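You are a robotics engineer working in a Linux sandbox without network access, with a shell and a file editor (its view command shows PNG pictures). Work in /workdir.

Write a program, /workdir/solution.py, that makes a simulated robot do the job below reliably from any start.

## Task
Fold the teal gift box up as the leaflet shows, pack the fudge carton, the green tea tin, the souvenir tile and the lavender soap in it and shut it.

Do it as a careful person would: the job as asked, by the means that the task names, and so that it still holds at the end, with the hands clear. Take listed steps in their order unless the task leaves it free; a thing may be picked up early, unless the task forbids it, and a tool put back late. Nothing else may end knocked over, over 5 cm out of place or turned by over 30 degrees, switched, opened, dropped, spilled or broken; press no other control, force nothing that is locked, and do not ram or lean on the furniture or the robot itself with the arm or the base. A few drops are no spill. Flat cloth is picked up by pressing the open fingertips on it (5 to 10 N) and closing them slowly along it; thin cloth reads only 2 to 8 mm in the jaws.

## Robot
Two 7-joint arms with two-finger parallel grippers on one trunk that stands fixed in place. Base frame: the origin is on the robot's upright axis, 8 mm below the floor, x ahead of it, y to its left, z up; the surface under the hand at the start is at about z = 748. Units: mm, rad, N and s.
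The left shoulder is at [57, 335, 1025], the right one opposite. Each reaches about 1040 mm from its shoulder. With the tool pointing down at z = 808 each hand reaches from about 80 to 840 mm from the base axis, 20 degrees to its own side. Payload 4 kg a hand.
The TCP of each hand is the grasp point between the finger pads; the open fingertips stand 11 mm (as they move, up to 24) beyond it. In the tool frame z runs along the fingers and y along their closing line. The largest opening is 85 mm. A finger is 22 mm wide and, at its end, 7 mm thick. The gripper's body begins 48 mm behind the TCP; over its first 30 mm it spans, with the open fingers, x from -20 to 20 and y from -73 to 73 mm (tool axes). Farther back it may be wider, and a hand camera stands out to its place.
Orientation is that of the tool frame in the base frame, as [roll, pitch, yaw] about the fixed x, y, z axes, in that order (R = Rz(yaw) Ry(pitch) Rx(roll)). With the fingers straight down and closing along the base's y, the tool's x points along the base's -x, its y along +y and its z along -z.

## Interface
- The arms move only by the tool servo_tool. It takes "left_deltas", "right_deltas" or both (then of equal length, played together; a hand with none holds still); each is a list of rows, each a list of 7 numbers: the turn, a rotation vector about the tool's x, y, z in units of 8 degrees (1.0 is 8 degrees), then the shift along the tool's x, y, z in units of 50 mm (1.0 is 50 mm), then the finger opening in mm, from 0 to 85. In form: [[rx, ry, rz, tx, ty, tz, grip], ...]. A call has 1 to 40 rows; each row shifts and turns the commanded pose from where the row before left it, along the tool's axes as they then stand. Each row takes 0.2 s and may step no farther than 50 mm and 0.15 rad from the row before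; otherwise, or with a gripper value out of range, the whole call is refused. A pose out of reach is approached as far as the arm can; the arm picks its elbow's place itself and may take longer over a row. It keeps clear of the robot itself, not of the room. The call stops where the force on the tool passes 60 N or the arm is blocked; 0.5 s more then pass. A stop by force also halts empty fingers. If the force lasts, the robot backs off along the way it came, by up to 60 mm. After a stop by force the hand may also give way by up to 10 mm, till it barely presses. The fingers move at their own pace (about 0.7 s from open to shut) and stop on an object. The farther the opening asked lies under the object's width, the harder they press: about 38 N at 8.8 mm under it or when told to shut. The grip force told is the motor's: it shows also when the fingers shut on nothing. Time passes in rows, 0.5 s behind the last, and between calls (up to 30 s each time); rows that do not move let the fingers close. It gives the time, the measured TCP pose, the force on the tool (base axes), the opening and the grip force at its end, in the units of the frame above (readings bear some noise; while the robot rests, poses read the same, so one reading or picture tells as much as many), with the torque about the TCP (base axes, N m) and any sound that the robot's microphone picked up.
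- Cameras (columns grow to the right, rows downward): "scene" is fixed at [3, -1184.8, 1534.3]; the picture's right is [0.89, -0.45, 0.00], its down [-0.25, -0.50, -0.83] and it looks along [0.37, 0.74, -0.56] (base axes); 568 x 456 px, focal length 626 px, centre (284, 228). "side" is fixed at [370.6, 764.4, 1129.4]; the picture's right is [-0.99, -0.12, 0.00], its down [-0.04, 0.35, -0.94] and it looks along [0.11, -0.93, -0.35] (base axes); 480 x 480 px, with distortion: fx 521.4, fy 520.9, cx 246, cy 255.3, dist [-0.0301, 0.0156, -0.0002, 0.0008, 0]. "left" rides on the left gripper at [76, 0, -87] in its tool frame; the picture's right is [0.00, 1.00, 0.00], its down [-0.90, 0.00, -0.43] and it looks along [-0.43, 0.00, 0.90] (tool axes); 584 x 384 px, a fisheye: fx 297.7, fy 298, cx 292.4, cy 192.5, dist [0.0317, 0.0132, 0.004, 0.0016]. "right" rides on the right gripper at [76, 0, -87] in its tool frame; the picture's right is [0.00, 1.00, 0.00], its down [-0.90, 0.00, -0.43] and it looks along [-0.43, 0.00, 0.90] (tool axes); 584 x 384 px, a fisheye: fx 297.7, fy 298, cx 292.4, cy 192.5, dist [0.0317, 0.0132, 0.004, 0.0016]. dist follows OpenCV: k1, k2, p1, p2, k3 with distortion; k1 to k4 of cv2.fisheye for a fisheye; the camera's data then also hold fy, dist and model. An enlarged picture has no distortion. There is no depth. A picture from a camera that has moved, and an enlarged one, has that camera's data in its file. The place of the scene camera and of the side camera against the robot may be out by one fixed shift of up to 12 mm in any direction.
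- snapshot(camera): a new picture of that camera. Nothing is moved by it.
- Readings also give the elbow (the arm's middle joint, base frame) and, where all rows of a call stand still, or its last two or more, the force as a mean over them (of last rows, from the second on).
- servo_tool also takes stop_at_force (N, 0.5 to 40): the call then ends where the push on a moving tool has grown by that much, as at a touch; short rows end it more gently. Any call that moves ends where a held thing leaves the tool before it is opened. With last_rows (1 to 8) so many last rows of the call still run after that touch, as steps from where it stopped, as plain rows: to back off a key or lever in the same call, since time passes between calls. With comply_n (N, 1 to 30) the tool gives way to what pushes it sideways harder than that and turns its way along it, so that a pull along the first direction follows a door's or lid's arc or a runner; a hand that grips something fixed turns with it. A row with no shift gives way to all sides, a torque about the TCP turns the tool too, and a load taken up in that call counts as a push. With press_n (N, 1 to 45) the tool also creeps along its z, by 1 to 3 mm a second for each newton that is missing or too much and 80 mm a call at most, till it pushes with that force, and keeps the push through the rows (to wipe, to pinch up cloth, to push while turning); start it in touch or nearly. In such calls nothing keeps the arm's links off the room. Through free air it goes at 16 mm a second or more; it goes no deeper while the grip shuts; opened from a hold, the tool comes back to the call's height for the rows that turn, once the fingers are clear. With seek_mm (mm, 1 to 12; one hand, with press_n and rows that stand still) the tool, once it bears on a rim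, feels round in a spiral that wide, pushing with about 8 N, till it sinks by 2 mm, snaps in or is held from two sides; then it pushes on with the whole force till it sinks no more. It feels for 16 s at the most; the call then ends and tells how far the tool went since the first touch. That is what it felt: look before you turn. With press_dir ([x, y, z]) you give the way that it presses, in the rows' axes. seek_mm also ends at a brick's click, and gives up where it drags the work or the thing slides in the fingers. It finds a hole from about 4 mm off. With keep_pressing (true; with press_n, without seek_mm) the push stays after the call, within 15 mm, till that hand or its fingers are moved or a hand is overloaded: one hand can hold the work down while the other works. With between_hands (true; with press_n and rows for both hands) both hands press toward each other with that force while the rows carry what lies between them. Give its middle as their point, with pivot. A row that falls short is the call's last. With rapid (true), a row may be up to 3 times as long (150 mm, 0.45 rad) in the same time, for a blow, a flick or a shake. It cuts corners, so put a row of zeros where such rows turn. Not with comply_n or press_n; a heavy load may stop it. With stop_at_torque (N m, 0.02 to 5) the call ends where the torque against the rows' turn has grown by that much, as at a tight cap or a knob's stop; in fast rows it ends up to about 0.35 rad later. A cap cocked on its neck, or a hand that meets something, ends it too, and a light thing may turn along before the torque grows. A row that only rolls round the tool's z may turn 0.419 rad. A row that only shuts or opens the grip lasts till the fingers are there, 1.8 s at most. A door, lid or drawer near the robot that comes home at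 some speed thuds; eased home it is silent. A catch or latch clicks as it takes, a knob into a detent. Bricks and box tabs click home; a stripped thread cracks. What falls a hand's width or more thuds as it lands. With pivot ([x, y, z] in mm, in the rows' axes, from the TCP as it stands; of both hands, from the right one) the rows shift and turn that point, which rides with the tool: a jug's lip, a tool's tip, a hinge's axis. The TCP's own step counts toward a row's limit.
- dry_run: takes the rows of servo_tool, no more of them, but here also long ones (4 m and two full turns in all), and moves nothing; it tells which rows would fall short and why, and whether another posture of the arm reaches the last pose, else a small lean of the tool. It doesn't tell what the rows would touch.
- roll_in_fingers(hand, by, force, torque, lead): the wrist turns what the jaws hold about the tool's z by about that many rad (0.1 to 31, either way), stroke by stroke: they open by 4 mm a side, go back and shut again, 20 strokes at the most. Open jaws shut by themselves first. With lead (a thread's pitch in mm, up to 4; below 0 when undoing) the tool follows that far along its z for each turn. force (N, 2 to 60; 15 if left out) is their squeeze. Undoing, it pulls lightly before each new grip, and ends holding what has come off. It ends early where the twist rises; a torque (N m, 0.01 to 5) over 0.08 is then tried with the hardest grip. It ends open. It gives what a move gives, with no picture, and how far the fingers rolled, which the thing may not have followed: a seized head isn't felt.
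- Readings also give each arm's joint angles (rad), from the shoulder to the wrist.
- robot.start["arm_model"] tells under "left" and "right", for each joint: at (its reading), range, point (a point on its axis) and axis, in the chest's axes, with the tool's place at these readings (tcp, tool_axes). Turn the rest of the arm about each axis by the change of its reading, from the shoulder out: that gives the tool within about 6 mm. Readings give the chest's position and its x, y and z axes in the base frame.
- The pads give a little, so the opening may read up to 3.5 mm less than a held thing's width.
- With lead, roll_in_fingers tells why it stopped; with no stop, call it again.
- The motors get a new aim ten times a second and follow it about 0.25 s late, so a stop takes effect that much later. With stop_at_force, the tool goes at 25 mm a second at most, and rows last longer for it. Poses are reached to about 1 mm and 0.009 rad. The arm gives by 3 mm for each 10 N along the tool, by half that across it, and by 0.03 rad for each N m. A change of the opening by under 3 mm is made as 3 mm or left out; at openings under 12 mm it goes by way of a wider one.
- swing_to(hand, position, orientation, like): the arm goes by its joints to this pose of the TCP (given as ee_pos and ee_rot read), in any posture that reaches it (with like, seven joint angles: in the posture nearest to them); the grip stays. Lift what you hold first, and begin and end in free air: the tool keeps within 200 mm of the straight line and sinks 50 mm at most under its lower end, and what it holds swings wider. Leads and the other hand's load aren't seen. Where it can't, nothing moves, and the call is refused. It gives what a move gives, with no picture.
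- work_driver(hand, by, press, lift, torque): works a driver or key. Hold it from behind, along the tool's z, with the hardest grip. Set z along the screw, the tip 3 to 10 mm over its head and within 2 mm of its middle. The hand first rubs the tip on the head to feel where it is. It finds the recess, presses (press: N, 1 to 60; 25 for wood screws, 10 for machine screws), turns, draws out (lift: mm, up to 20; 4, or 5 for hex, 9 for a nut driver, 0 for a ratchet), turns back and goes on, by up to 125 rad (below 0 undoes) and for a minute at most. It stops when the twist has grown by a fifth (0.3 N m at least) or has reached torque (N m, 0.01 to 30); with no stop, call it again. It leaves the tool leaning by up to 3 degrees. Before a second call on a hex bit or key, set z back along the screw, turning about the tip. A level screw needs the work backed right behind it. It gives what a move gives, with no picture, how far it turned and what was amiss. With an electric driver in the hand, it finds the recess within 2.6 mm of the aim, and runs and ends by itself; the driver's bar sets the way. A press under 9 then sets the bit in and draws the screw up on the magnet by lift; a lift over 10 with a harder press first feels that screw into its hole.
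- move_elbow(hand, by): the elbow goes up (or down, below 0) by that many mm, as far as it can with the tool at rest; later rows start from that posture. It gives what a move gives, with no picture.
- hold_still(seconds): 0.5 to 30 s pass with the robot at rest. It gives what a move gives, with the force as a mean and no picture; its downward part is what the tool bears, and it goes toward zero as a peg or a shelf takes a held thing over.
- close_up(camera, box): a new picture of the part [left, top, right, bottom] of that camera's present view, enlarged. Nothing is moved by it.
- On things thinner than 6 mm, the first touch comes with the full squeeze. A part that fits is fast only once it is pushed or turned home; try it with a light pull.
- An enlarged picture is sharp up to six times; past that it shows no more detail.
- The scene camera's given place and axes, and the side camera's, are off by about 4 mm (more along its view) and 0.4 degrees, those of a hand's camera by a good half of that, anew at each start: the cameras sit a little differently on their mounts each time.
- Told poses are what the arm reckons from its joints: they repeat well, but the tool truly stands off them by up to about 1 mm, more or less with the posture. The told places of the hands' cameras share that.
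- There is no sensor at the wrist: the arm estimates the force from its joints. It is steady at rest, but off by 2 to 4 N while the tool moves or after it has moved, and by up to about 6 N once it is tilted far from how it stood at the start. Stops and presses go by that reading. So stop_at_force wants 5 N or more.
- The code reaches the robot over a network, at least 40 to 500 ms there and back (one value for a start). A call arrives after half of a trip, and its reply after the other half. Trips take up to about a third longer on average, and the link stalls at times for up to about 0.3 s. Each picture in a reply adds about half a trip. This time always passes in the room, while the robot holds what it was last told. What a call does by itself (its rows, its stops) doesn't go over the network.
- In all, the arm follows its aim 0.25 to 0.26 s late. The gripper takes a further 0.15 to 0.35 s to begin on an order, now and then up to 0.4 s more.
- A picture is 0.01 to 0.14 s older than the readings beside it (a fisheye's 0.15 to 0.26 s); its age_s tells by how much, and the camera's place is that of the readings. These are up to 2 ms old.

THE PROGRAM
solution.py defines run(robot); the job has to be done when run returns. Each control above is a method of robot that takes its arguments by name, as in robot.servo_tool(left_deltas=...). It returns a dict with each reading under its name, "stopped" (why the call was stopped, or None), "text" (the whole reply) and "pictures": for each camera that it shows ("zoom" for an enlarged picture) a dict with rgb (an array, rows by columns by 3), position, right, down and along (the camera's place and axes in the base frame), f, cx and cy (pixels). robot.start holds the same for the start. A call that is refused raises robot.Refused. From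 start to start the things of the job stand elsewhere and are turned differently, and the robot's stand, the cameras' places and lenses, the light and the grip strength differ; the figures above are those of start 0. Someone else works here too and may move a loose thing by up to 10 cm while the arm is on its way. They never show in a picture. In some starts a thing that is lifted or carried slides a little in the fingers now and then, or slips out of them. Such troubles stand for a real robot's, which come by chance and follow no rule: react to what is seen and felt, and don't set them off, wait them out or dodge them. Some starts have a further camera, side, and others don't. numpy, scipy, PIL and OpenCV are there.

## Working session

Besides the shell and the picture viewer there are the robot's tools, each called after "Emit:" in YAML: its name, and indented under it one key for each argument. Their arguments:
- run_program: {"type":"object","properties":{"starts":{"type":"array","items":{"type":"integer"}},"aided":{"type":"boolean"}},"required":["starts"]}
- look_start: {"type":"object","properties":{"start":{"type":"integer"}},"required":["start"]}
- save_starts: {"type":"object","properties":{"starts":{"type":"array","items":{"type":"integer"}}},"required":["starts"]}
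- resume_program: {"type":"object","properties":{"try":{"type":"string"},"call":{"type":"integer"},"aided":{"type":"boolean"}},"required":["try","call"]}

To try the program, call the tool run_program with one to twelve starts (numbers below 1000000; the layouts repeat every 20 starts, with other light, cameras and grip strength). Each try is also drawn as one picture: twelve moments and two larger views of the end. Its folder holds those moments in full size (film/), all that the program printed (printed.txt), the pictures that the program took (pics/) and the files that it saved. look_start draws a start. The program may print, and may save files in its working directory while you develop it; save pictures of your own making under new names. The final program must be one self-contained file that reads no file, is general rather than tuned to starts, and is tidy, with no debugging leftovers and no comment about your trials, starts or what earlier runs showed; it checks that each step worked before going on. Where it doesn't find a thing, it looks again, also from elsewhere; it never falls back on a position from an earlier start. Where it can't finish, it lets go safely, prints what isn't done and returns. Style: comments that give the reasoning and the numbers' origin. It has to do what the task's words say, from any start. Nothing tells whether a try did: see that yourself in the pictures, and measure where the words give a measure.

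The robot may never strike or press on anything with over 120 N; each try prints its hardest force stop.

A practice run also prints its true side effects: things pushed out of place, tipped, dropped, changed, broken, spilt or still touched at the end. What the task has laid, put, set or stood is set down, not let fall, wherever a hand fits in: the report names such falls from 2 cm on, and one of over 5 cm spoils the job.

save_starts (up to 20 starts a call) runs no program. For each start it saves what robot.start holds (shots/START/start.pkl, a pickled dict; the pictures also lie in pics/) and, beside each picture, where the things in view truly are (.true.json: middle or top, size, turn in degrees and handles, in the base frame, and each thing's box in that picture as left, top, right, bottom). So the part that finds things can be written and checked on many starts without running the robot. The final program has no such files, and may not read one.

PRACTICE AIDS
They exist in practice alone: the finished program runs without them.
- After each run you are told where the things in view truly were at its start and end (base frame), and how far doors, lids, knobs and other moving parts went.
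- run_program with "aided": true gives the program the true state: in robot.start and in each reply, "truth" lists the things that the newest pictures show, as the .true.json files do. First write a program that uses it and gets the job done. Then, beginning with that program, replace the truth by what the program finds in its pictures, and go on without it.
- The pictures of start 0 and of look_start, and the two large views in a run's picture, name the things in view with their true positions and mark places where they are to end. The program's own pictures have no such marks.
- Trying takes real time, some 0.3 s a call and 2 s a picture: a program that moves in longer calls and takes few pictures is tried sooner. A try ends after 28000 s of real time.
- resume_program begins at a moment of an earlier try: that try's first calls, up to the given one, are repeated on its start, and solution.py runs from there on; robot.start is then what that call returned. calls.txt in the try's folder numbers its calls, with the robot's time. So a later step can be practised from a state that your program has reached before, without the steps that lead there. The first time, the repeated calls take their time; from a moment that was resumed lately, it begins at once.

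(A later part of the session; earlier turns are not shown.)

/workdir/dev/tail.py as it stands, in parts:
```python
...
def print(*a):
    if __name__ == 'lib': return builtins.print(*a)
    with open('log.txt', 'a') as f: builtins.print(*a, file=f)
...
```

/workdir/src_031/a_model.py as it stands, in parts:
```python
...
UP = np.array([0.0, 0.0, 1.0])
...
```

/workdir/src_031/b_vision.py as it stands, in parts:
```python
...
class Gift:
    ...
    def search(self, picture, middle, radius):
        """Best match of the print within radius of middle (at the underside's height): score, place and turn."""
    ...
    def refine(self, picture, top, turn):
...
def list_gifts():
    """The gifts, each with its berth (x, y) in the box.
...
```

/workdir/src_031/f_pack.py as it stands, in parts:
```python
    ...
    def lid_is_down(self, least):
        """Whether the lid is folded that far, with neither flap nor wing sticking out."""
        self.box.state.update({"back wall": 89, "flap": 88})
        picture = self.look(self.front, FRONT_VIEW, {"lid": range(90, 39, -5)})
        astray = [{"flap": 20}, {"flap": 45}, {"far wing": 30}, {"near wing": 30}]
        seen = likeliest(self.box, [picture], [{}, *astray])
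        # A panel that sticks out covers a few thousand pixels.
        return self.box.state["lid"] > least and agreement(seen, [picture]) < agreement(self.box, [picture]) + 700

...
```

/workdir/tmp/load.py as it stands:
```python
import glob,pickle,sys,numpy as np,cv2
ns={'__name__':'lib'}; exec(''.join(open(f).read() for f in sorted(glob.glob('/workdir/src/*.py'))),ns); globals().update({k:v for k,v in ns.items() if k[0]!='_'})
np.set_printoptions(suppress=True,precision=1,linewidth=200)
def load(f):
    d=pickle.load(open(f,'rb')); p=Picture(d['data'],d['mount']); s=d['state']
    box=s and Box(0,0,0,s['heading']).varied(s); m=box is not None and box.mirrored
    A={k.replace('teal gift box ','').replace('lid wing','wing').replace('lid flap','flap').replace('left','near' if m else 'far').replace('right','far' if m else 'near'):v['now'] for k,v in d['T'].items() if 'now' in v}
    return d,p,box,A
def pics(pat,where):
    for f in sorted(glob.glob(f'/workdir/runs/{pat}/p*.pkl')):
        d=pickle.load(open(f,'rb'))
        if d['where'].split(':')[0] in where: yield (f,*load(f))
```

View /workdir/tmp/m.png

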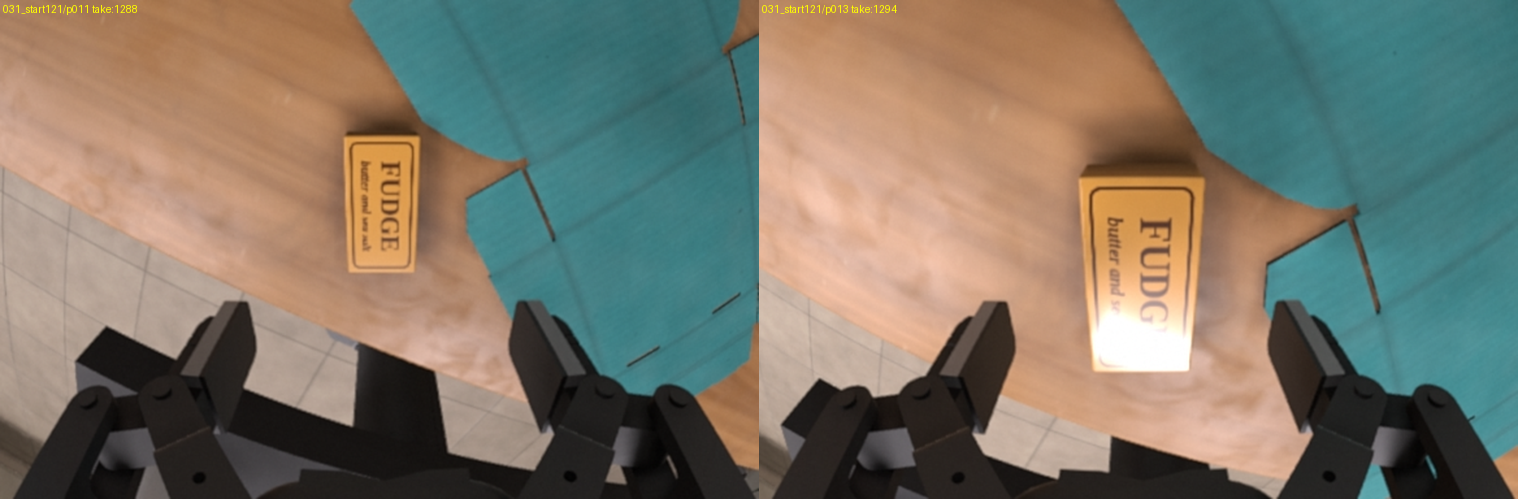

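```bash
cd /workdir/tmp && cat > t1.py <<'E'
from load import *
d,p,box,A=load('/workdir/runs/031_start121/p013.pkl')
g=list_gifts()[0]; t=d['T']['fudge carton']; print(t)
d0,p0,_,_=load('/workdir/runs/031_start121/p011.pkl')
r=g.search(p0,np.array([444,252,740.]),60); print(r)
g.place,g.turn=r[1],r[2]
print(g.refine(p,g.place+UP*20,g.turn))
g.share=0
print(g.refine(p,g.place+UP*20,g.turn))
E
python3 t1.py; sed -n 1,200p ../runs/031_start124/log.txt | cut -c1-210 | sed -n 28,140p
```

```text
{'name': 'fudge carton', 'centre': [444.0, 251.0, 752.0], 'size': [85.0, 42.0, 20.0], 'yaw': -154.0, 'tilt': 0, 'foot_top_z': [742.0, 762.0]}
(np.float64(0.8392331069161629), array([444.6, 251.8, 740. ]), np.float64(206.0014958568303))
(np.float64(0.0), array([444.3, 251.6, 740. ]), np.float64(206.01924519529126))
(np.float64(0.6625087511139406), array([444.3, 251.6, 740. ]), np.float64(206.01924519529126))
#28 66s slide:937 l 104,-154,0 g-1,1,1 F0,0,-1 w0.0/30 r -98,317,0 g0,0,1 F-1,-1,4 w0.0/27 | true(0,0,1 0.0°)
#29 67s slide:938 l 104,-155,41 g-1,0,1 F-2,-1,-1 w0.0/30 r -98,318,41 g0,1,1 F1,0,-2 w0.0/28 | true(0,0,1 0.0°)
#30 73s measure_blank:900 l -29,-110,156 g-1,0,0 F-2,0,-2 w85.1/0 r -28,240,156 g0,0,0 F1,2,-2 w85.1/0 | true(0,0,1 0.0°)
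#33 78s measure_blank:900 l 28,-70,156 g0,0,0 F-2,-1,0 w85.1/0 r 28,200,156 g0,0,0 F-1,0,2 w85.1/0 | true(0,0,1 0.0°)
  FIT #35 measure_blank:903 n=731 x=509.9 y=99.9 h=-86.3 true(-0,-0,1 0.3°)  [ 3.1  1.6 -3.7  0.1 -0.2  0.3] [ 0.1  4.  -2.8 -0.  -0.2  0.2]
== STEP 2 folding up the sides after call 35 t=78
#36 80s hold_base:946 l -2,-120,156 g0,0,0 F-1,0,-2 w85.1/0 | true(0,0,1 0.3°)
#37 84s hold_base:947 r 25,35,19 g0,0,1 F0,3,2 w40.0/0 | true(0,0,1 0.3°)
#38 86s hold_base:948 r 24,35,9 g-1,0,17 F4,9,30 w41.6/6 | true(0,0,0 0.3°)
#39 87s hold_base:949 l -2,-120,156 g0,0,0 F-1,0,-2 w85.1/0 | true(0,0,0 0.3°)
  FIT #40 hold_base:949 n=136 x=510.3 y=100.2 h=-86.2 true(0,0,-0 0.2°) 
  FIT #40 hold_base:949 n=136 x=510.3 y=100.2 h=-86.2 true(0,0,-0 0.2°) 
#41 89s pry_side:996 l -165,0,10 g0,0,0 F-2,-1,-1 w0.0/30 | true(0,0,0 0.2°)
#42 92s pry_side:997 l -155,-6,3 g-15,-6,6 F-25,-3,-1 w0.0/27 r 20,32,9 g7,-3,17 F15,6,33 w43.2/10 | fs=3 true(2,-2,0 1.2°)
#43 96s pry_side:999 l -135,0,20 g1,0,1 F-2,-1,-1 w0.0/30 | fs=4 true(0,-3,0 1.2°)
#44 97s pry_side:1003 l -167,-1,30 g0,-1,0 F-2,1,-1 w0.0/30 r 21,32,9 g-4,-3,17 F1,1,28 w41.6/5 | true(0,-3,0 1.2°)
#45 100s fold_sides:969 l 23,-120,156 g0,0,0 F-2,1,-2 w85.1/0 | true(0,-3,0 1.2°)
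  FIT #46 fold_sides:969 n=157 x=509.7 y=103.3 h=-85.0 fs=3.3 true(-0,0,-0 0.0°) 
  FIT #46 fold_sides:969 n=157 x=509.7 y=103.3 h=-85.0 fs=3.3 true(-0,0,-0 0.0°) 
#47 103s pry_side:996 l -166,0,10 g-1,0,0 F-2,0,-1 w0.0/30 | true(0,0,0 0.0°)
#48 106s pry_side:997 l -154,-4,5 g-17,-4,8 F-26,-1,1 w0.0/27 r 19,34,9 g8,-4,17 F18,5,32 w42.8/11 | fs=9 true(3,-1,0 1.0°)
#49 109s pry_side:999 l -145,-4,28 g-12,-4,9 F-18,-2,4 w0.0/27 | fs=35 true(4,-1,0 1.0°)
#50 110s pry_side:1002 l -124,-1,36 g-1,-1,1 F-6,0,-2 w0.0/27 | fs=64 true(3,-1,0 1.0°)
#51 112s pry_side:1003 l -166,0,31 g0,0,1 F-1,1,-3 w0.0/29 r 21,34,9 g-4,-4,17 F2,0,27 w41.2/4 | fs=29 true(3,-1,0 1.0°)
#52 118s overfold_side:1014 l -77,0,36 g-2,0,3 F-6,0,-2 w0.0/27 r 21,33,9 g-2,-4,17 F5,1,28 w41.2/5 | fs=125 true(3,-1,0 1.0°)
#53 119s overfold_side:1015 l -68,1,27 g-5,0,12 F-6,-1,12 w0.0/27 | fbe=-14 ffe=-14 fs=142 true(3,-1,0 1.0°)
#55 130s overfold_side:1017 l -123,0,81 g0,0,1 F-2,0,-1 w0.0/30 r 21,33,9 g-5,-4,17 F2,-1,28 w41.2/5 | fbe=-12 ffe=-12 fs=86 true(3,-1,0 1.0°)
#56 132s fold_sides:969 l 23,-120,157 g0,0,1 F-1,0,-2 w85.1/0 | true(3,-1,0 1.0°)
  FIT #57 fold_sides:969 n=125 x=506.3 y=104.0 h=-83.7 fs=86.5 true(-1,0,-0 -0.3°) 
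  FIT #57 fold_sides:969 n=125 x=506.3 y=104.0 h=-83.7 fs=86.5 true(-1,0,-0 -0.3°) 
#58 134s release_base:958 r 18,36,39 g-1,1,1 F-1,1,0 w50.4/0 | true(-1,2,0 -0.3°)
#59 140s hold_base:946 l 1,-120,156 g-1,0,1 F-2,2,-3 w85.1/0 | true(-1,2,0 -0.3°)
#60 141s hold_base:947 r -25,36,18 g0,1,0 F1,0,0 w40.5/0 | true(-1,2,0 -0.3°)
#61 143s hold_base:948 r -27,35,10 g-2,0,17 F7,6,27 w42.1/5 | true(-1,2,0 -0.3°)
#62 144s hold_base:949 l 2,-120,156 g0,0,1 F-2,1,-3 w85.1/0 | true(-1,2,0 -0.3°)
  FIT #63 hold_base:949 n=127 x=507.9 y=102.1 h=-83.8 true(-0,0,-0 -0.2°) 
  FIT #63 hold_base:949 n=127 x=507.9 y=102.1 h=-83.8 true(-0,0,-0 -0.2°) 
#64 147s pry_side:996 l 165,0,10 g-1,0,0 F-2,2,-1 w0.0/21 | true(0,0,0 -0.2°)
#65 150s pry_side:997 l 150,-1,0 g11,0,3 F21,-2,12 w0.0/27 r -23,34,9 g-12,1,17 F-6,1,21 w42.1/6 | true(-7,1,0 -0.2°)
#66 154s pry_side:999 l 144,-2,17 g9,-2,-2 F13,-3,-2 w0.0/27 | ns=17 true(-10,1,0 -1.2°)
#67 156s pry_side:1002 l 126,0,36 g0,-1,1 F-2,0,-2 w0.0/21 | ns=2 true(-10,1,0 -1.2°)
#68 158s pry_side:1003 l 166,0,30 g-1,0,0 F-2,0,0 w0.0/21 r -27,33,9 g-3,0,17 F5,5,27 w42.1/6 | true(-10,1,0 -1.2°)
#69 164s overfold_side:1014 l 74,0,34 g-1,0,1 F-1,0,-2 w0.0/21 r -27,33,9 g-5,0,17 F2,4,27 w42.1/5 | true(-10,1,0 -1.2°)
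#70 166s overfold_side:1015 l 63,0,16 g0,0,1 F-3,0,-3 w0.0/21 | true(-10,1,0 -1.2°)
#72 177s overfold_side:1017 l 122,-1,82 g-1,-1,2 F-2,0,-1 w0.0/21 r -27,33,9 g-3,0,17 F3,4,27 w42.1/6 | true(-10,1,0 -1.2°)
#73 179s fold_sides:969 l -23,-120,156 g0,0,1 F-1,0,-3 w85.1/0 | true(-10,0,0 -1.2°)
  FIT #74 fold_sides:969 n=112 x=518.0 y=102.9 h=-85.1 ns=39.2 true(0,-0,-0 0.1°) 
  FIT #74 fold_sides:969 n=110 x=518.0 y=102.9 h=-85.1 ns=39.2 true(-0,-0,-0 0.1°) 
#75 182s pry_side:996 l 165,0,11 g-1,0,1 F-2,1,-1 w0.0/29 | true(0,0,0 0.1°)
#76 184s pry_side:997 l 148,0,0 g12,0,3 F20,-4,10 w0.0/27 r -12,34,9 g-12,1,17 F-9,2,21 w42.1/6 | true(-10,2,0 -0.9°)
#77 188s pry_side:999 l 141,-2,18 g8,-2,-1 F13,-2,-2 w0.0/27 | ns=20 true(-13,2,0 -1.9°)
#78 190s pry_side:1002 l 130,-1,37 g6,-1,2 F11,-3,4 w0.0/27 | ns=44 true(-13,2,0 -1.9°)
#79 191s pry_side:1003 l 166,1,31 g-1,0,1 F-2,1,-2 w0.0/30 r -16,33,9 g-2,1,16 F6,6,28 w42.1/6 | ns=17 true(-13,2,0 -1.9°)
#80 196s overfold_side:1014 l 74,0,35 g0,0,2 F-1,-1,-2 w0.0/30 r -16,33,9 g-4,1,16 F4,5,27 w42.1/6 | true(-13,1,0 -1.9°)
#81 198s overfold_side:1015 l 62,1,17 g0,0,1 F-1,-1,-1 w0.0/29 | true(-13,1,0 -1.9°)
#83 209s overfold_side:1017 l 121,1,83 g-1,0,3 F-1,0,-3 w0.0/30 r -17,32,9 g-2,0,16 F5,6,27 w42.3/6 | true(-14,1,0 -1.9°)
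#84 212s fold_sides:969 l -23,-120,157 g0,0,1 F-2,1,-2 w85.1/0 | true(-14,1,0 -1.9°)
  FIT #85 fold_sides:969 n=117 x=531.3 y=103.6 h=-87.0 ns=29.3 true(-1,1,-0 0.0°) 
  FIT #85 fold_sides:969 n=115 x=531.2 y=103.6 h=-87.0 ns=29.4 true(-1,1,-0 0.0°) 
#86 214s pry_side:996 l 166,0,11 g0,0,1 F-1,-1,-3 w0.0/30 | true(-1,1,0 0.0°)
#87 217s pry_side:997 l 143,-1,0 g10,-1,3 F20,-5,8 w0.0/27 r 1,33,9 g-13,2,16 F-9,4,20 w42.1/5 | true(-12,2,0 -2.0°)
#88 221s pry_side:999 l 133,-1,20 g3,-1,1 F5,-2,-3 w0.0/27 | ns=42 true(-12,2,0 -2.0°)
#89 222s pry_side:1003 l 165,0,32 g-1,0,2 F-2,0,-2 w0.0/29 r -3,33,9 g-1,1,17 F6,5,26 w42.3/7 | ns=19 true(-12,2,0 -2.0°)
#90 225s fold_sides:969 l -23,-120,157 g0,0,2 F-2,1,-2 w85.1/0 | true(-12,2,0 -2.0°)
  FIT #91 fold_sides:969 n=133 x=542.9 y=102.8 h=-88.6 ns=16.5 true(-0,1,-0 -0.4°) 
  FIT #91 fold_sides:969 n=134 x=542.9 y=102.8 h=-88.6 ns=16.4 true(-0,1,-0 -0.4°) 
#92 227s pry_side:996 l 165,0,10 g0,0,0 F-1,0,-2 w0.0/30 | true(0,0,0 -0.4°)
#93 230s pry_side:997 l 141,-1,0 g12,-1,3 F21,-5,9 w0.0/27 r 13,32,9 g-14,2,16 F-11,5,21 w42.3/6 | true(-13,2,0 -1.4°)
#94 234s pry_side:999 l 130,-1,19 g3,-1,0 F7,-2,0 w0.0/27 | ns=43 true(-14,2,0 -1.4°)
#95 235s pry_side:1003 l 166,0,32 g-1,0,2 F-2,-1,-1 w0.0/30 r 9,31,9 g0,1,17 F8,9,27 w42.3/7 | ns=20 true(-14,2,0 -1.4°)
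#96 238s fold_sides:969 l -24,-121,157 g0,-1,1 F-3,-1,-3 w85.1/0 | true(-14,2,0 -1.4°)
  FIT #97 fold_sides:969 n=132 x=556.6 y=101.8 h=-90.2 ns=17.2 true(-0,1,-0 0.2°) 
  FIT #97 fold_sides:969 n=132 x=556.6 y=101.8 h=-90.2 ns=17.2 true(-0,1,-0 0.2°) 
#98 240s pry_side:996 l 166,0,10 g0,0,0 F-2,-1,-1 w0.0/30 | true(0,0,0 0.2°)
#99 244s pry_side:997 l 141,0,0 g12,0,3 F21,-3,10 w0.0/27 r 26,31,9 g-14,1,16 F-12,4,21 w42.1/7 | true(-12,2,0 -1.8°)
#100 247s pry_side:999 l 129,0,19 g3,0,0 F6,-1,-2 w0.0/27 | ns=44 true(-13,2,0 -1.8°)
#101 248s pry_side:1003 l 166,1,31 g-1,1,1 F-2,-1,-1 w0.0/29 r 21,30,9 g0,0,16 F6,9,26 w42.3/6 | ns=21 true(-13,2,0 -1.8°)
#102 251s fold_sides:969 l -24,-119,157 g-1,1,1 F-3,-1,-3 w84.9/0 | true(-13,2,0 -1.8°)
  FIT #103 fold_sides:969 n=135 x=570.3 y=100.8 h=-91.8 ns=17.9 true(0,1,-0 -0.2°) 
  FIT #103 fold_sides:969 n=135 x=570.3 y=100.8 h=-91.8 ns=17.9 true(0,1,-0 -0.2°) 
FAILED folding up the sides the near side does not stay up
 [-0.154, 0.991, -0.867, 1.016, 0.565, 1.62, 2.588] [-0.11, 1.248, -1.009, 1.487, 0.586, 0.578, 0.911]
```

```bash
cd /workdir && grep -n "fold_sides\|overfold_side:1015\|pry_side:999" runs/031_start129/log.txt | cut -c1-190 | uniq -f1; echo; for s in 115 122 125 127 129 130 131 132 134 137; do echo "-- $s"; grep "pry_side:999\|pry_side:1003\|overfold_side:1015" runs/031_start$s/log.txt | sed 's/ r .*|/|/; s/w[0-9.]*\/[0-9]*//' | cut -c1-130 | awk '{printf "%s %s %s %s %s %s %s %s %s %s\n",$3,$6,$7,$8,$9,$10,$11,$12,$13,$14}' ; done | cut -c1-110 | head -120
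```

```text
42:#43 83s pry_side:999 l -149,-6,27 g-13,-5,8 F-20,-5,3 w0.0/21 | fs=28 true(2,-3,0 1.2°)
46:#47 94s overfold_side:1015 l -68,0,28 g-5,0,12 F-6,-3,18 w0.0/22 | fbe=-16 ffe=-16 fs=143 true(2,-3,0 1.2°)
48:#50 107s fold_sides:969 l 23,-120,157 g0,0,1 F-2,-1,1 w84.7/0 | true(2,-3,0 1.2°)
49:  FIT #51 fold_sides:969 n=74 x=528.0 y=113.0 h=-80.7 fs=86.6 true(0,0,-0 -0.3°) 
50:  FIT #51 fold_sides:969 n=74 x=528.1 y=113.0 h=-80.7 fs=86.6 true(0,0,-0 -0.3°) 
60:#60 127s pry_side:999 l 143,-2,18 g7,-2,-1 F16,-3,-1 w0.0/22 | ns=22 true(-10,1,0 -1.2°)
64:#64 139s overfold_side:1015 l 62,1,21 g0,1,5 F3,-1,10 w0.0/21 | ns=135 true(-23,3,0 -2.2°)
66:#67 152s fold_sides:969 l -24,-120,156 g-1,0,0 F-1,1,0 w85.3/0 | true(-23,3,0 -3.2°)
67:  FIT #68 fold_sides:969 n=23 x=525.6 y=114.7 h=-77.9 ns=88.0 true(-24,6,-0 -6.1°) 
68:  FIT #68 fold_sides:969 n=107 x=549.5 y=113.9 h=-83.5 ns=79.5 true(-1,-0,-0 -0.5°) 
70:#71 166s overfold_side:1015 l 68,0,24 g5,0,8 F13,-4,21 w0.0/20 | nbe=-30 nfe=-30 ns=148 true(0,-1,0 -0.5°)
72:#74 180s fold_sides:969 l -22,-120,156 g1,0,1 F-1,0,0 w84.7/0 | true(0,-1,0 -0.5°)
73:  FIT #75 fold_sides:969 n=98 x=549.6 y=114.7 h=-83.5 ns=92.6 true(1,-0,-0 -0.5°) 

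-- 115
pry_side:999 g-13,-4,8 F-16,-2,4 | fs=28 true(2,-2,0 0.3°)   
pry_side:1003 g0,0,0 F1,2,-1 | fs=22 true(2,-2,0 0.3°)   
overfold_side:1015 g-6,0,12 F-3,-1,17 | fbe=-16 ffe=-16 fs=143 true(2,-3,0 1.3°) 
pry_side:999 g11,-2,-2 F21,0,1 | ns=17 true(-9,-1,0 -1.6°)   
pry_side:1003 g-1,0,1 F0,1,1 | ns=17 true(-9,-1,0 -1.6°)   
overfold_side:1015 g1,1,10 F9,-1,18 | nbe=-18 nfe=-18 ns=144 true(-9,-1,0 -1.6°) 
-- 122
pry_side:999 g-13,-5,7 F-20,-4,5 | fs=27 true(2,-2,1 1.4°)   
pry_side:1003 g0,0,0 F-1,-2,-1 | true(-1,-3,1 1.4°)    
overfold_side:1015 g-5,0,12 F-6,-4,16 | fbe=-17 ffe=-17 fs=143 true(0,-3,1 1.4°) 
pry_side:999 g10,-3,-2 F16,-4,1 | ns=21 true(-9,0,1 -0.9°)   
pry_side:1003 g0,-1,1 F-2,0,0 | ns=21 true(-9,0,1 -0.9°)   
overfold_side:1015 g2,0,9 F6,-2,17 | nbe=-16 nfe=-16 ns=143 true(-10,0,1 -0.9°) 
-- 125
pry_side:999 g-13,-5,8 F-19,-4,2 | fs=28 true(2,-2,0 1.1°)   
pry_side:1003 g0,0,0 F1,0,-1 | fs=22 true(2,-2,0 1.1°)   
overfold_side:1015 g-5,0,12 F-4,-3,15 | fbe=-17 ffe=-17 fs=143 true(2,-2,0 1.1°) 
pry_side:999 g10,-2,-1 F18,-1,-1 | ns=21 true(-9,1,0 -1.4°)   
pry_side:1003 g-1,0,1 F0,0,0 | ns=20 true(-9,1,0 -1.4°)   
overfold_side:1015 g0,1,10 F8,-4,15 | nbe=-17 nfe=-17 ns=143 true(-9,1,0 -1.4°) 
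-- 127
pry_side:999 g-13,-5,8 F-20,-6,3 | fs=28 true(2,-2,0 0.9°)   
pry_side:1003 g0,0,1 F1,0,0 | fs=21 true(2,-2,0 0.9°)   
overfold_side:1015 g-6,0,12 F-4,-3,18 | fbe=-15 ffe=-15 fs=142 true(1,-2,0 0.9°) 
pry_side:999 g10,-2,-2 F17,-3,1 | ns=18 true(-9,0,0 -1.2°)   
pry_side:1003 g-1,0,1 F-3,-2,1 | ns=16 true(-9,0,0 -1.2°)   
overfold_side:1015 g0,1,9 F7,-5,20 | nbe=-17 nfe=-17 ns=143 true(-10,0,0 -1.2°) 
-- 129
pry_side:999 g-13,-5,8 F-20,-5,3 | fs=28 true(2,-3,0 1.2°)   
pry_side:1003 g0,0,1 F0,0,0 | fs=21 true(2,-3,0 1.2°)   
overfold_side:1015 g-5,0,12 F-6,-3,18 | fbe=-16 ffe=-16 fs=143 true(2,-3,0 1.2°) 
pry_side:999 g7,-2,-1 F16,-3,-1 | ns=22 true(-10,1,0 -1.2°)   
pry_side:1003 g-1,0,0 F-2,0,1 | ns=19 true(-10,1,0 -1.2°)   
overfold_side:1015 g0,1,5 F3,-1,10 | ns=135 true(-23,3,0 -2.2°)   
overfold_side:1015 g5,0,8 F13,-4,21 | nbe=-30 nfe=-30 ns=148 true(0,-1,0 -0.5°) 
-- 130
pry_side:999 g-15,-3,7 F-18,-4,3 | fs=28 true(1,-2,0 0.3°)   
pry_side:1003 g-1,0,1 F2,-2,0 | fs=22 true(1,-2,0 0.3°)   
overfold_side:1015 g-6,0,11 F-4,-4,13 | fbe=-17 ffe=-17 fs=143 true(1,-2,0 1.3°) 
pry_side:999 g10,-1,-2 F21,-7,0 | ns=22 true(-8,0,0 -1.5°)   
pry_side:1003 g-1,1,0 F0,-2,0 | ns=23 true(-8,0,0 -1.5°)   
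overfold_side:1015 g0,1,9 F7,-5,15 | nbe=-19 nfe=-19 ns=144 true(-8,0,0 -1.5°) 
-- 131
pry_side:999 g-14,-3,7 F-19,0,5 | fs=29 true(1,-1,0 0.1°)   
pry_side:1003 g0,0,1 F1,-1,1 | fs=22 true(1,-1,0 1.1°)   
overfold_side:1015 g-5,-1,12 F-4,-3,15 | fbe=-17 ffe=-17 fs=143 true(1,-1,0 1.1°) 
pry_side:999 g10,-2,-1 F17,-1,0 | ns=19 true(-8,1,0 -1.7°)   
pry_side:1003 g0,-1,1 F0,1,0 | ns=16 true(-8,1,0 -1.7°)   
overfold_side:1015 g1,0,9 F7,-3,18 | nbe=-16 nfe=-16 ns=143 true(-9,0,0 -1.7°) 
-- 132
pry_side:999| -0.2°)        
pry_side:1003| -0.2°)        
overfold_side:1015| fs=143 true(0,-1,0 -1.2°)      
pry_side:999| 1.4°)        
pry_side:1003| 1.4°)        
overfold_side:1015| ns=144 true(-8,1,0 1.4°)      
-- 134
pry_side:999 g-13,-5,7 F-18,-2,4 | fs=28 true(1,-2,0 0.9°)   
pry_side:1003 g1,0,0 F2,1,1 | fs=22 true(1,-2,0 0.9°)   
overfold_side:1015 g-5,0,12 F-4,-3,18 | fbe=-16 ffe=-16 fs=143 true(1,-2,0 0.9°) 
pry_side:999 g11,-1,-3 F18,0,-1 | ns=16 true(-8,1,0 -1.3°)   
pry_side:1003 g0,-1,0 F-1,1,1 | ns=16 true(-9,1,0 -1.3°)   
overfold_side:1015 g1,1,9 F9,-2,18 | nbe=-16 nfe=-16 ns=143 true(-10,0,0 -1.3°) 
-- 137
pry_side:999 g-12,-4,8 F-17,0,4 | fs=29 true(3,-2,-1 1.4°)   
pry_side:1003 g1,-1,0 F0,1,-2 | fs=22 true(3,-3,-1 1.4°)   
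overfold_side:1015 g-5,0,12 F0,-1,14 | fbe=-15 ffe=-15 fs=143 true(3,-3,-1 1.4°) 
pry_side:999 g10,-4,-1 F21,0,2 | ns=22 true(-7,0,-1 -0.7°)   
pry_side:1003 g0,-1,2 F0,1,-2 | ns=22 true(-8,0,-1 -0.7°)   
overfold_side:1015 g2,0,10 F7,0,16 | nbe=-16 nfe=-16 ns=143 true(-8,0,-1 -0.7°) 
```

```bash
cd /workdir && grep -h "EAR" runs/031_start*/log.txt | awk '{printf "%s ",$NF}'; echo; grep  "LIK" runs/031_start{115,122,125,127,129,130,131,132,134,137}/log.txt | sed "s/runs.031_start//; s/.log.txt: *LIK//; s/[(),']//g; s/far wing/fW/g; s/near wing/nW/g" | cut -c1-140
```

```text
88 86 86 84 90 86 86 84 88 84 86 82 86 86 86 82 90 86 86 82 86 86 86 82 88 86 88 84 86 86 86 84 86 86 84 84 86 88 84 82 
115 [fW 96 69583 fW 50 67308 fW 25 67124 fW 0 67670] 
115 [nW 96 66905 nW 50 66171 nW 25 66144 nW 0 66302] 
115 [flap 60 45933 flap 0 37217] 
115 [28217 flap 20 26428 flap 45 27118 fW 30 27294 nW 30 27332] 
115 [28209 flap 20 25493 flap 45 26482 fW 30 27209 nW 30 27252] 
122 [fW 96 70180 fW 50 67757 fW 25 67482 fW 0 68076] 
122 [nW 96 67793 nW 50 67308 nW 25 67267 nW 0 67320] 
122 [flap 60 48214 flap 0 39130] 
122 [28330 flap 20 26310 flap 45 27082 fW 30 27388 nW 30 28125] 
122 [27570 flap 20 24716 flap 45 25790 fW 30 26559 nW 30 27379] 
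125 [fW 96 70082 fW 50 67676 fW 25 67378 fW 0 68011] 
125 [nW 96 68016 nW 50 67615 nW 25 67570 nW 0 67627] 
125 [flap 60 47586 flap 0 39074] 
125 [27905 flap 20 26498 flap 45 27003 fW 30 27032 nW 30 27712] 
125 [27617 flap 20 25010 flap 45 25947 fW 30 26612 nW 30 27426] 
127 [fW 96 69725 fW 50 67970 fW 25 67976 fW 0 68267] 
127 [nW 96 67787 nW 50 65933 nW 25 65880 nW 0 66249] 
127 [flap 60 49280 flap 0 40387] 
127 [29120 flap 20 27538 flap 45 28155 fW 30 28284 nW 30 28463] 
127 [29010 flap 20 26707 flap 45 27612 fW 30 28196 nW 30 28218] 
129 [fW 96 70740 fW 50 68107 fW 25 67805 fW 0 68436] 
129 [nW 96 68511 nW 50 67797 nW 25 67785 nW 0 67876] 
129 [flap 60 47017 flap 0 38296] 
129 [28048 flap 20 26187 flap 45 26886 fW 30 27108 nW 30 27466] 
129 [27308 flap 20 24601 flap 45 25609 fW 30 26420 nW 30 26568] 
130 [fW 96 69012 fW 50 66477 fW 25 66149 fW 0 66781] 
130 [nW 96 67115 nW 50 66606 nW 25 66565 nW 0 66650] 
130 [flap 60 47969 flap 0 38945] 
130 [27780 flap 20 26040 flap 45 26711 fW 30 26846 nW 30 27105] 
130 [27177 flap 20 24599 flap 45 25536 fW 30 26215 nW 30 26397] 
131 [fW 96 68350 fW 50 66645 fW 25 66560 fW 0 66923] 
131 [nW 96 66185 nW 50 64595 nW 25 64602 nW 0 64910] 
131 [flap 60 49473 flap 0 40344] 
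131 [28330 flap 20 26666 flap 45 27295 fW 30 27450 nW 30 27605] 
131 [28056 flap 20 25377 flap 45 26399 fW 30 27117 nW 30 27262] 
132 [fW 96 69706 fW 50 67658 fW 25 67490 fW 0 67997] 
132 [nW 96 67642 nW 50 67286 nW 25 67242 nW 0 67299] 
132 [flap 60 48472 flap 0 39621] 
132 [29456 flap 20 27475 flap 45 28218 fW 30 28581 nW 30 29266] 
132 [29181 flap 20 26858 flap 45 27691 fW 30 28278 nW 30 28984] 
134 [fW 96 67440 fW 50 65267 fW 25 65124 fW 0 65594] 
134 [nW 96 66506 nW 50 64910 nW 25 64907 nW 0 65206] 
134 [flap 60 46444 flap 0 37102] 
134 [27237 flap 20 25735 flap 45 26353 fW 30 26362 nW 30 26334] 
134 [26886 flap 20 24222 flap 45 25213 fW 30 25884 nW 30 25946] 
137 [fW 96 68954 fW 50 66679 fW 25 66512 fW 0 67041] 
137 [nW 96 67391 nW 50 66800 nW 25 66785 nW 0 66874] 
137 [flap 60 46984 flap 0 38273] 
137 [28313 flap 20 25712 flap 45 26717 fW 30 27380 nW 30 27546] 
137 [27852 flap 20 24730 flap 45 25865 fW 30 26918 nW 30 27150] 
```

```bash
cd /workdir/tmp && cat > t2.py <<'E'
import glob,pickle
last=None
for f in sorted(glob.glob('/workdir/runs/031_start132/p*.pkl')):
    d=pickle.load(open(f,'rb')); L=[(k,v['centre'],v.get('yaw'),v.get('size'),v.get('tilt')) for k,v in d['T'].items() if 'leaf' in k]
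    s=d['state']
    if L!=last: print(f[-8:],d['where'],L,s and [round(s[k]) for k in ('x','y','z','heading')])
    last=L
E
python3 t2.py; grep -n "STEP\|NOTE" ../runs/031_start132/log.txt; cd ..; python3 dev/mock2.py 12 2>&1 | grep "leaf=" | cut -c1-160 | head -30
```

```text
p004.pkl survey:857 [('gift box leaflet', [734.0, -167.0, 869.0], -91.0, [420.0, 193.0, 265.0], 0)] None
p243.pkl take:1288 [('gift box leaflet', [734.0, -176.0, 869.0], -90.0, [420.0, 193.0, 265.0], 0)] [431, -43, 736, 86]
1:== STEP 0 finding the blank and the gifts after call 0 t=0
10:== STEP 1 laying the blank ready after call 8 t=12
46:== STEP 2 folding up the sides after call 47 t=97
83:== STEP 3 folding in the front ears after call 81 t=197
110:== STEP 4 folding up the front wall after call 104 t=255
127:== STEP 5 rolling the inner wall in after call 118 t=298
133:   NOTE stopped in row 3 (right hand): the held thing left the tool; the commanded pose is now the measured one
138:   NOTE heard: click, click
148:== STEP 6 folding in the back ears after call 135 t=333
174:== STEP 7 folding up the back wall and the lid's wings and flap after call 156 t=385
215:== STEP 8 packing the gifts after call 197 t=509
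247:   NOTE stopped in row 8 (left hand): the force on the tool changed by as much as was asked; the commanded pose now lies on the row's line, as far along as th
261:   NOTE stopped in row 8 (left hand): the force on the tool changed by as much as was asked; the commanded pose now lies on the row's line, as far along as th
288:== STEP 9 shutting the lid after call 257 t=642
   !! carry:1351 leaf=14(left:cam)
```

```bash
cd /workdir && sed -n 215,287p runs/031_start132/log.txt | cut -c1-150 | grep -v FIT; ls runs/031_start132/pics | tail -150 | head -80 | tr '\n' ' '
```

```text
== STEP 8 packing the gifts after call 197 t=509
#198 511s stand_by:1335 l 32,421,301 g0,1,0 F1,0,-1 w85.3/0 | bw=38 true(0,0,0 0.0°)
#199 513s unpacked:1375 r 48,-60,216 g0,0,1 F-1,-1,0 w85.3/0 | true(0,0,0 0.0°)
  SEE fudge carton r70 0.00 None true 0
  SEE green tea tin r70 0.00 None true 0
  SEE souvenir tile r70 0.00 None true 0
  SEE lavender soap r70 0.00 None true 0
#201 517s stand_by:1335 r -24,-337,300 g0,-1,0 F-1,1,-1 w85.3/0 | true(-1,2,0 0.2°)
#202 520s take:1287 l 65,455,135 g1,0,1 F1,1,-1 w85.3/0 | true(-1,2,0 0.2°)
  SEE fudge carton r130 0.86 [401.1 415.4 735.9] true [-0.1 -1.4  0.1]
#204 523s take:1293 l 64,455,46 g0,-1,0 F0,1,0 w85.3/0 | true(-1,2,0 0.2°)
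  SEE fudge carton r30 0.78 [401.3 415.1 735.9] true [-0.3 -1.1  0.1]
#206 525s take:1299 l 63,456,42 g-1,1,1 F0,0,-1 w58.3/0 | true(-1,2,0 0.2°)
#207 528s take:1300 l 64,455,9 g1,0,0 F0,-1,-1 w58.3/0 | true(-1,2,0 0.2°)
#208 530s take:1302 l 64,455,6 g1,0,0 F0,-1,-1 w41.2/9 | true(-1,2,0 0.2°)
#209 531s carry:1350 l 64,455,38 g1,0,0 F1,1,-3 w41.2/8 | true(-1,2,0 0.2°)
#210 539s carry:1351 l 36,-23,36 g0,0,0 F0,1,-2 w41.2/9 | true(-1,2,0 0.2°)
#211 541s carry:1352 l 37,-23,9 g0,0,1 F1,2,3 w41.2/9 | true(-1,2,0 0.2°)
#212 543s carry:1355 l 36,-23,10 g0,0,1 F-1,1,0 w48.7/0 | true(0,1,0 0.2°)
#213 545s carry:1356 l 38,-22,99 g1,0,0 F0,1,-2 w48.7/0 | true(0,2,0 0.2°)
#214 547s stow:1390 l 38,-22,279 g1,0,0 F1,2,-1 w48.7/0 | true(0,2,0 0.2°)
#215 552s take:1287 l -55,449,135 g1,0,0 F0,0,-1 w85.3/0 | true(0,2,0 0.2°)
  SEE green tea tin r130 0.89 [520.5 400.4 735.9] true [-0.5 -0.4  0.1]
#217 554s take:1293 l -56,450,46 g1,0,0 F-1,1,0 w85.3/0 | true(0,2,0 0.2°)
  SEE green tea tin r30 0.87 [520.5 400.2 735.9] true [-0.5 -0.2  0.1]
#219 556s take:1299 l -57,449,42 g0,0,0 F0,2,-2 w68.4/0 | true(0,2,0 0.2°)
#220 558s take:1300 l -57,449,9 g0,0,-1 F0,0,0 w68.4/0 | true(0,2,0 0.2°)
#221 560s take:1302 l -57,449,6 g0,0,0 F0,0,0 w51.3/17 | true(0,2,0 0.2°)
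#222 562s carry:1350 l -57,449,39 g0,0,1 F1,1,-2 w51.3/18 | true(0,2,0 0.2°)
#223 569s carry:1351 l -31,-32,36 g0,1,-1 F0,2,-2 w50.8/17 | true(0,2,0 0.2°)
   NOTE stopped in row 8 (left hand): the force on the tool changed by as much as was asked; the commanded pose now lies on the row's line, as far alo
#224 572s carry:1352 l -32,-33,14 g0,0,0 F1,0,-1 w50.8/17 r -24,-336,300 g0,0,0 F-1,0,-2 w85.3/0 | true(0,2,0 0.2°)
#225 573s carry:1355 l -31,-33,16 g1,1,0 F1,0,-1 w58.9/0 | true(0,2,0 0.2°)
#226 575s carry:1356 l -31,-33,101 g0,0,0 F0,0,-2 w58.9/0 | true(0,2,0 0.2°)
#227 577s stow:1390 l -30,-32,282 g1,1,1 F0,1,0 w58.9/0 | true(0,2,0 0.2°)
#228 581s take:1287 l -259,209,135 g0,0,0 F1,1,-1 w84.7/0 | true(0,2,0 0.2°)
  SEE souvenir tile r130 0.97 [705.  146.5 735.9] true [-0.  -0.5  0.1]
#230 583s take:1293 l -260,210,46 g0,0,0 F0,0,-1 w84.7/0 | true(0,2,0 0.2°)
  SEE souvenir tile r30 0.96 [705.2 146.3 735.9] true [-0.2 -0.3  0.1]
#232 586s take:1299 l -259,209,42 g0,-1,0 F-1,0,-1 w66.1/0 | true(0,2,0 0.2°)
#233 588s take:1300 l -260,210,9 g0,0,-1 F0,1,0 w66.1/0 | true(0,2,0 0.2°)
#234 590s take:1302 l -260,209,6 g0,0,0 F0,1,0 w49.9/18 | true(0,2,0 0.2°)
#235 591s carry:1350 l -261,210,39 g-1,0,1 F0,1,-3 w49.9/18 | true(0,2,0 0.2°)
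#236 596s carry:1351 l 32,50,36 g0,1,-1 F1,0,-3 w49.9/18 | true(0,2,0 0.2°)
   NOTE stopped in row 8 (left hand): the force on the tool changed by as much as was asked; the commanded pose now lies on the row's line, as far alo
#237 599s carry:1352 l 32,49,14 g0,0,0 F1,1,-1 w49.9/18 r -24,-336,300 g0,0,0 F-1,2,-1 w85.3/0 | true(0,1,0 0.2°)
#238 600s carry:1355 l 32,49,15 g0,0,0 F0,1,-2 w57.1/0 | true(0,1,0 0.2°)
#239 602s carry:1356 l 32,50,101 g0,1,1 F-1,1,-1 w57.1/0 | true(0,1,0 0.2°)
#240 604s stow:1390 l 32,51,280 g0,1,0 F0,0,-2 w57.1/0 | true(0,1,0 0.2°)
#241 609s stand_by:1335 l 34,422,300 g1,0,0 F0,0,0 w85.3/0 | true(0,1,0 0.2°)
#242 612s take:1287 r 97,-369,135 g0,0,0 F-3,0,-1 w85.3/0 | true(0,1,0 0.2°)
  SEE lavender soap r130 0.95 [ 307.4 -404.4  735.9] true [0.6 0.4 0.1]
#244 614s take:1293 r 96,-369,46 g0,0,0 F-2,-2,0 w85.3/0 | true(0,1,0 0.2°)
  SEE lavender soap r30 0.95 [ 306.9 -404.   735.9] true [1.1 0.  0.1]
#246 616s take:1299 r 97,-368,41 g0,0,0 F-1,-1,0 w60.0/0 | true(0,1,0 0.2°)
#247 619s take:1300 r 97,-369,9 g0,-1,-1 F-1,1,0 w60.0/0 | true(0,1,0 0.2°)
#248 620s take:1302 r 97,-369,6 g0,0,0 F-2,1,-1 w44.1/17 | true(0,1,0 0.2°)
#249 622s carry:1350 r 97,-369,38 g0,0,0 F-1,0,-2 w44.1/17 | true(0,1,0 0.2°)
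#250 629s carry:1351 r -34,34,36 g1,0,-1 F-1,0,-1 w44.1/17 | true(0,1,0 0.2°)
#251 631s carry:1352 r -35,35,10 g0,1,2 F0,-1,4 w44.1/17 | true(0,1,0 0.2°)
#252 633s carry:1355 r -35,34,9 g0,0,0 F0,-1,-1 w51.3/0 | fs=89 true(0,1,0 0.2°)
#253 635s carry:1356 r -34,34,100 g1,0,0 F-2,-3,-2 w51.3/0 | true(0,1,0 0.2°)
#254 636s stow:1390 r -35,34,140 g0,0,1 F-1,-1,-3 w51.3/0 | true(0,1,0 0.2°)
#255 638s stand_by:1335 l 34,423,299 g2,1,-1 F0,0,-1 w85.3/0 | true(0,1,0 0.2°)
#256 642s unpacked:1375 r 48,-60,215 g0,0,0 F1,1,1 w85.3/0 | true(0,1,0 0.2°)
  SEE fudge carton r70 0.86 [391.7 -64.4 738.9] true [0.3 0.4 0.1]
  SEE green tea tin r70 0.88 [459.1 -79.9 738.9] true [-0.1  0.9  0.1]
  SEE souvenir tile r70 0.97 [402.2   6.9 738.9] true [0.8 1.1 0.1]
  SEE lavender soap r70 0.95 [468.1 -12.5 738.9] true [0.9 1.5 0.1]
000_left.json 000_left.png 000_right.json 000_right.png 000_scene.json 000_scene.png 000_side.json 000_side.png 005_left.json 005_left.png 006_right.json 006_right.png 009_left.json 009_left.png 010_right.json 010_right.png 014_left.json 014_left.png 017_left.json 017_left.png 030_left.json 030_left.png 032_left.json 032_left.png 045_left.json 045_left.png 046_right.json 046_right.png 056_left.json 056_left.png 057_right.json 057_right.png 060_left.json 060_left.png 061_right.json 061_right.png 067_right.json 067_right.png 082_right.json 082_right.png 090_right.json 090_right.png 104_right.json 104_right.png 111_right.json 111_right.png 122_right.json 122_right.png 132_right.json 132_right.png 135_right.json 135_right.png 149_right.json 149_right.png 166_right.json 166_right.png 170_right.json 170_right.png 178_left.json 178_left.png 185_left.json 185_left.png 192_left.json 192_left.png 208_right.json 208_right.png 215_right.json 215_right.png 217_right.json 217_right.png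 236_left.json 236_left.png 241_right.json 241_right.png 244_left.json 244_left.png 246_left.json 246_left.png 258_left.json 258_left.png 
```

```bash
cd /workdir && for s in 115 122 125 127 129 130 131 132 134 137; do echo -n "$s: "; grep "STEP\|DONE" runs/031_start$s/log.txt | sed 's/.*t=//' | awk '{printf "%d ",$1-p; p=$1}'; echo; done; grep "SEE\|NOTE" runs/031_start122/log.txt | cut -c1-110; grep -h "NOTE" runs/031_start*/log.txt | cut -c1-90 | sed 's/row [0-9]*//' | sort | uniq -c; grep -n "leaf" dev/mock2.py
```

```text
115: 0 24 87 93 53 39 36 47 118 120 47 
122: 0 26 94 101 61 43 42 54 127 134 54 
125: 0 10 90 88 51 39 38 45 111 107 44 
127: 0 11 51 91 54 39 34 46 114 110 45 
129: 0 11 56 115 49 39 33 44 114 119 44 
130: 0 25 55 91 53 39 39 47 120 117 47 
131: 0 11 73 90 51 40 33 48 115 128 45 
132: 0 12 85 100 58 43 35 52 124 133 50 
134: 0 24 55 93 53 40 40 48 120 121 47 
137: 0 24 84 95 54 40 34 49 117 139 48 
  SEE fudge carton r380 0.88 [509.  463.2 747.1] true [ 1.   1.8 -0.1]
  SEE green tea tin r380 0.84 [740.4 443.6 747.1] true [-0.4  0.4 -0.1]
  SEE souvenir tile r380 0.98 [460.7 358.5 747.1] true [ 0.3  0.5 -0.1]
  SEE lavender soap r380 0.95 [ 673.1 -229.2  747.1] true [ 0.9  0.2 -0.1]
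  SEE souvenir tile r130 0.97 [461.2 358.5 747.1] true [-0.2  0.5 -0.1]
  SEE souvenir tile r30 0.97 [461.6 358.  747.1] true [-0.6  1.  -0.1]
  SEE lavender soap r130 0.94 [ 672.6 -229.8  747.1] true [ 1.4  0.8 -0.1]
  SEE lavender soap r30 0.39 [ 703.2 -265.6  747.1] true [ 26.8 -21.4  -0.1]
  SEE lavender soap r130 0.95 [ 728.9 -288.1  747.1] true [ 1.1  1.1 -0.1]
  SEE lavender soap r30 0.93 [ 728.4 -288.6  747.1] true [ 1.6  1.6 -0.1]
   NOTE stopped in row 21 (left hand): the held thing left the tool; the commanded pose is now the measured on
   NOTE stopped in row 6 (left hand): the held thing left the tool; the commanded pose is now the measured one
   NOTE stopped in row 3 (left hand): the held thing left the tool; the commanded pose is now the measured one
   NOTE heard: click, click
  SEE fudge carton r70 0.00 None true 0
  SEE green tea tin r70 0.00 None true 0
  SEE souvenir tile r70 0.00 None true 0
  SEE lavender soap r70 0.00 None true 0
  SEE fudge carton r130 0.87 [509.2 463.4 746.3] true [0.8 1.6 0.7]
  SEE fudge carton r30 0.79 [509.  463.5 746.3] true [1.  1.5 0.7]
  SEE green tea tin r130 0.91 [739.8 443.5 746.3] true [0.2 0.5 0.7]
  SEE green tea tin r30 0.90 [739.7 443.5 746.3] true [0.3 0.5 0.7]
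  SEE souvenir tile r130 0.98 [428.7 535.8 746.3] true [0.3 0.2 0.7]
  SEE souvenir tile r30 0.93 [428.6 535.8 746.3] true [0.4 0.2 0.7]
  SEE lavender soap r130 0.93 [ 715.5 -288.8  746.3] true [0.5 0.8 0.7]
  SEE lavender soap r30 0.92 [ 715.6 -289.2  746.3] true [0.4 1.2 0.7]
  SEE fudge carton r70 0.83 [462.9 111.  749.3] true [ 0.1 -1.   0.7]
  SEE green tea tin r70 0.88 [529.8 125.9 749.3] true [0.2 0.1 0.7]
  SEE souvenir tile r70 0.98 [471.4  39.  749.3] true [-0.4 -0.   0.7]
  SEE lavender soap r70 0.95 [538.7  59.9 749.3] true [0.3 0.1 0.7]
     10    NOTE heard: click, click
      4    NOTE stopped in  (left hand): the force on the tool changed by as much as was aske
      3    NOTE stopped in  (left hand): the held thing left the tool; the commanded pose is
     17    NOTE stopped in  (left hand): the held thing left the tool; the commanded pose is 
      2    NOTE stopped in  (right hand): the held thing left the tool; the commanded pose is
13:        s.pend=len(s.log); lim=dict(hands=15,arms=15,table=11,joint=6,short=-2,leaf=15,box=3); bad={k:v for k,v in M.items() if v[0]<lim[k]}
20:            if d[k]<M.get('leaf',(99,))[0]: M['leaf']=(round(float(d[k])),h+':'+N[k])
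```

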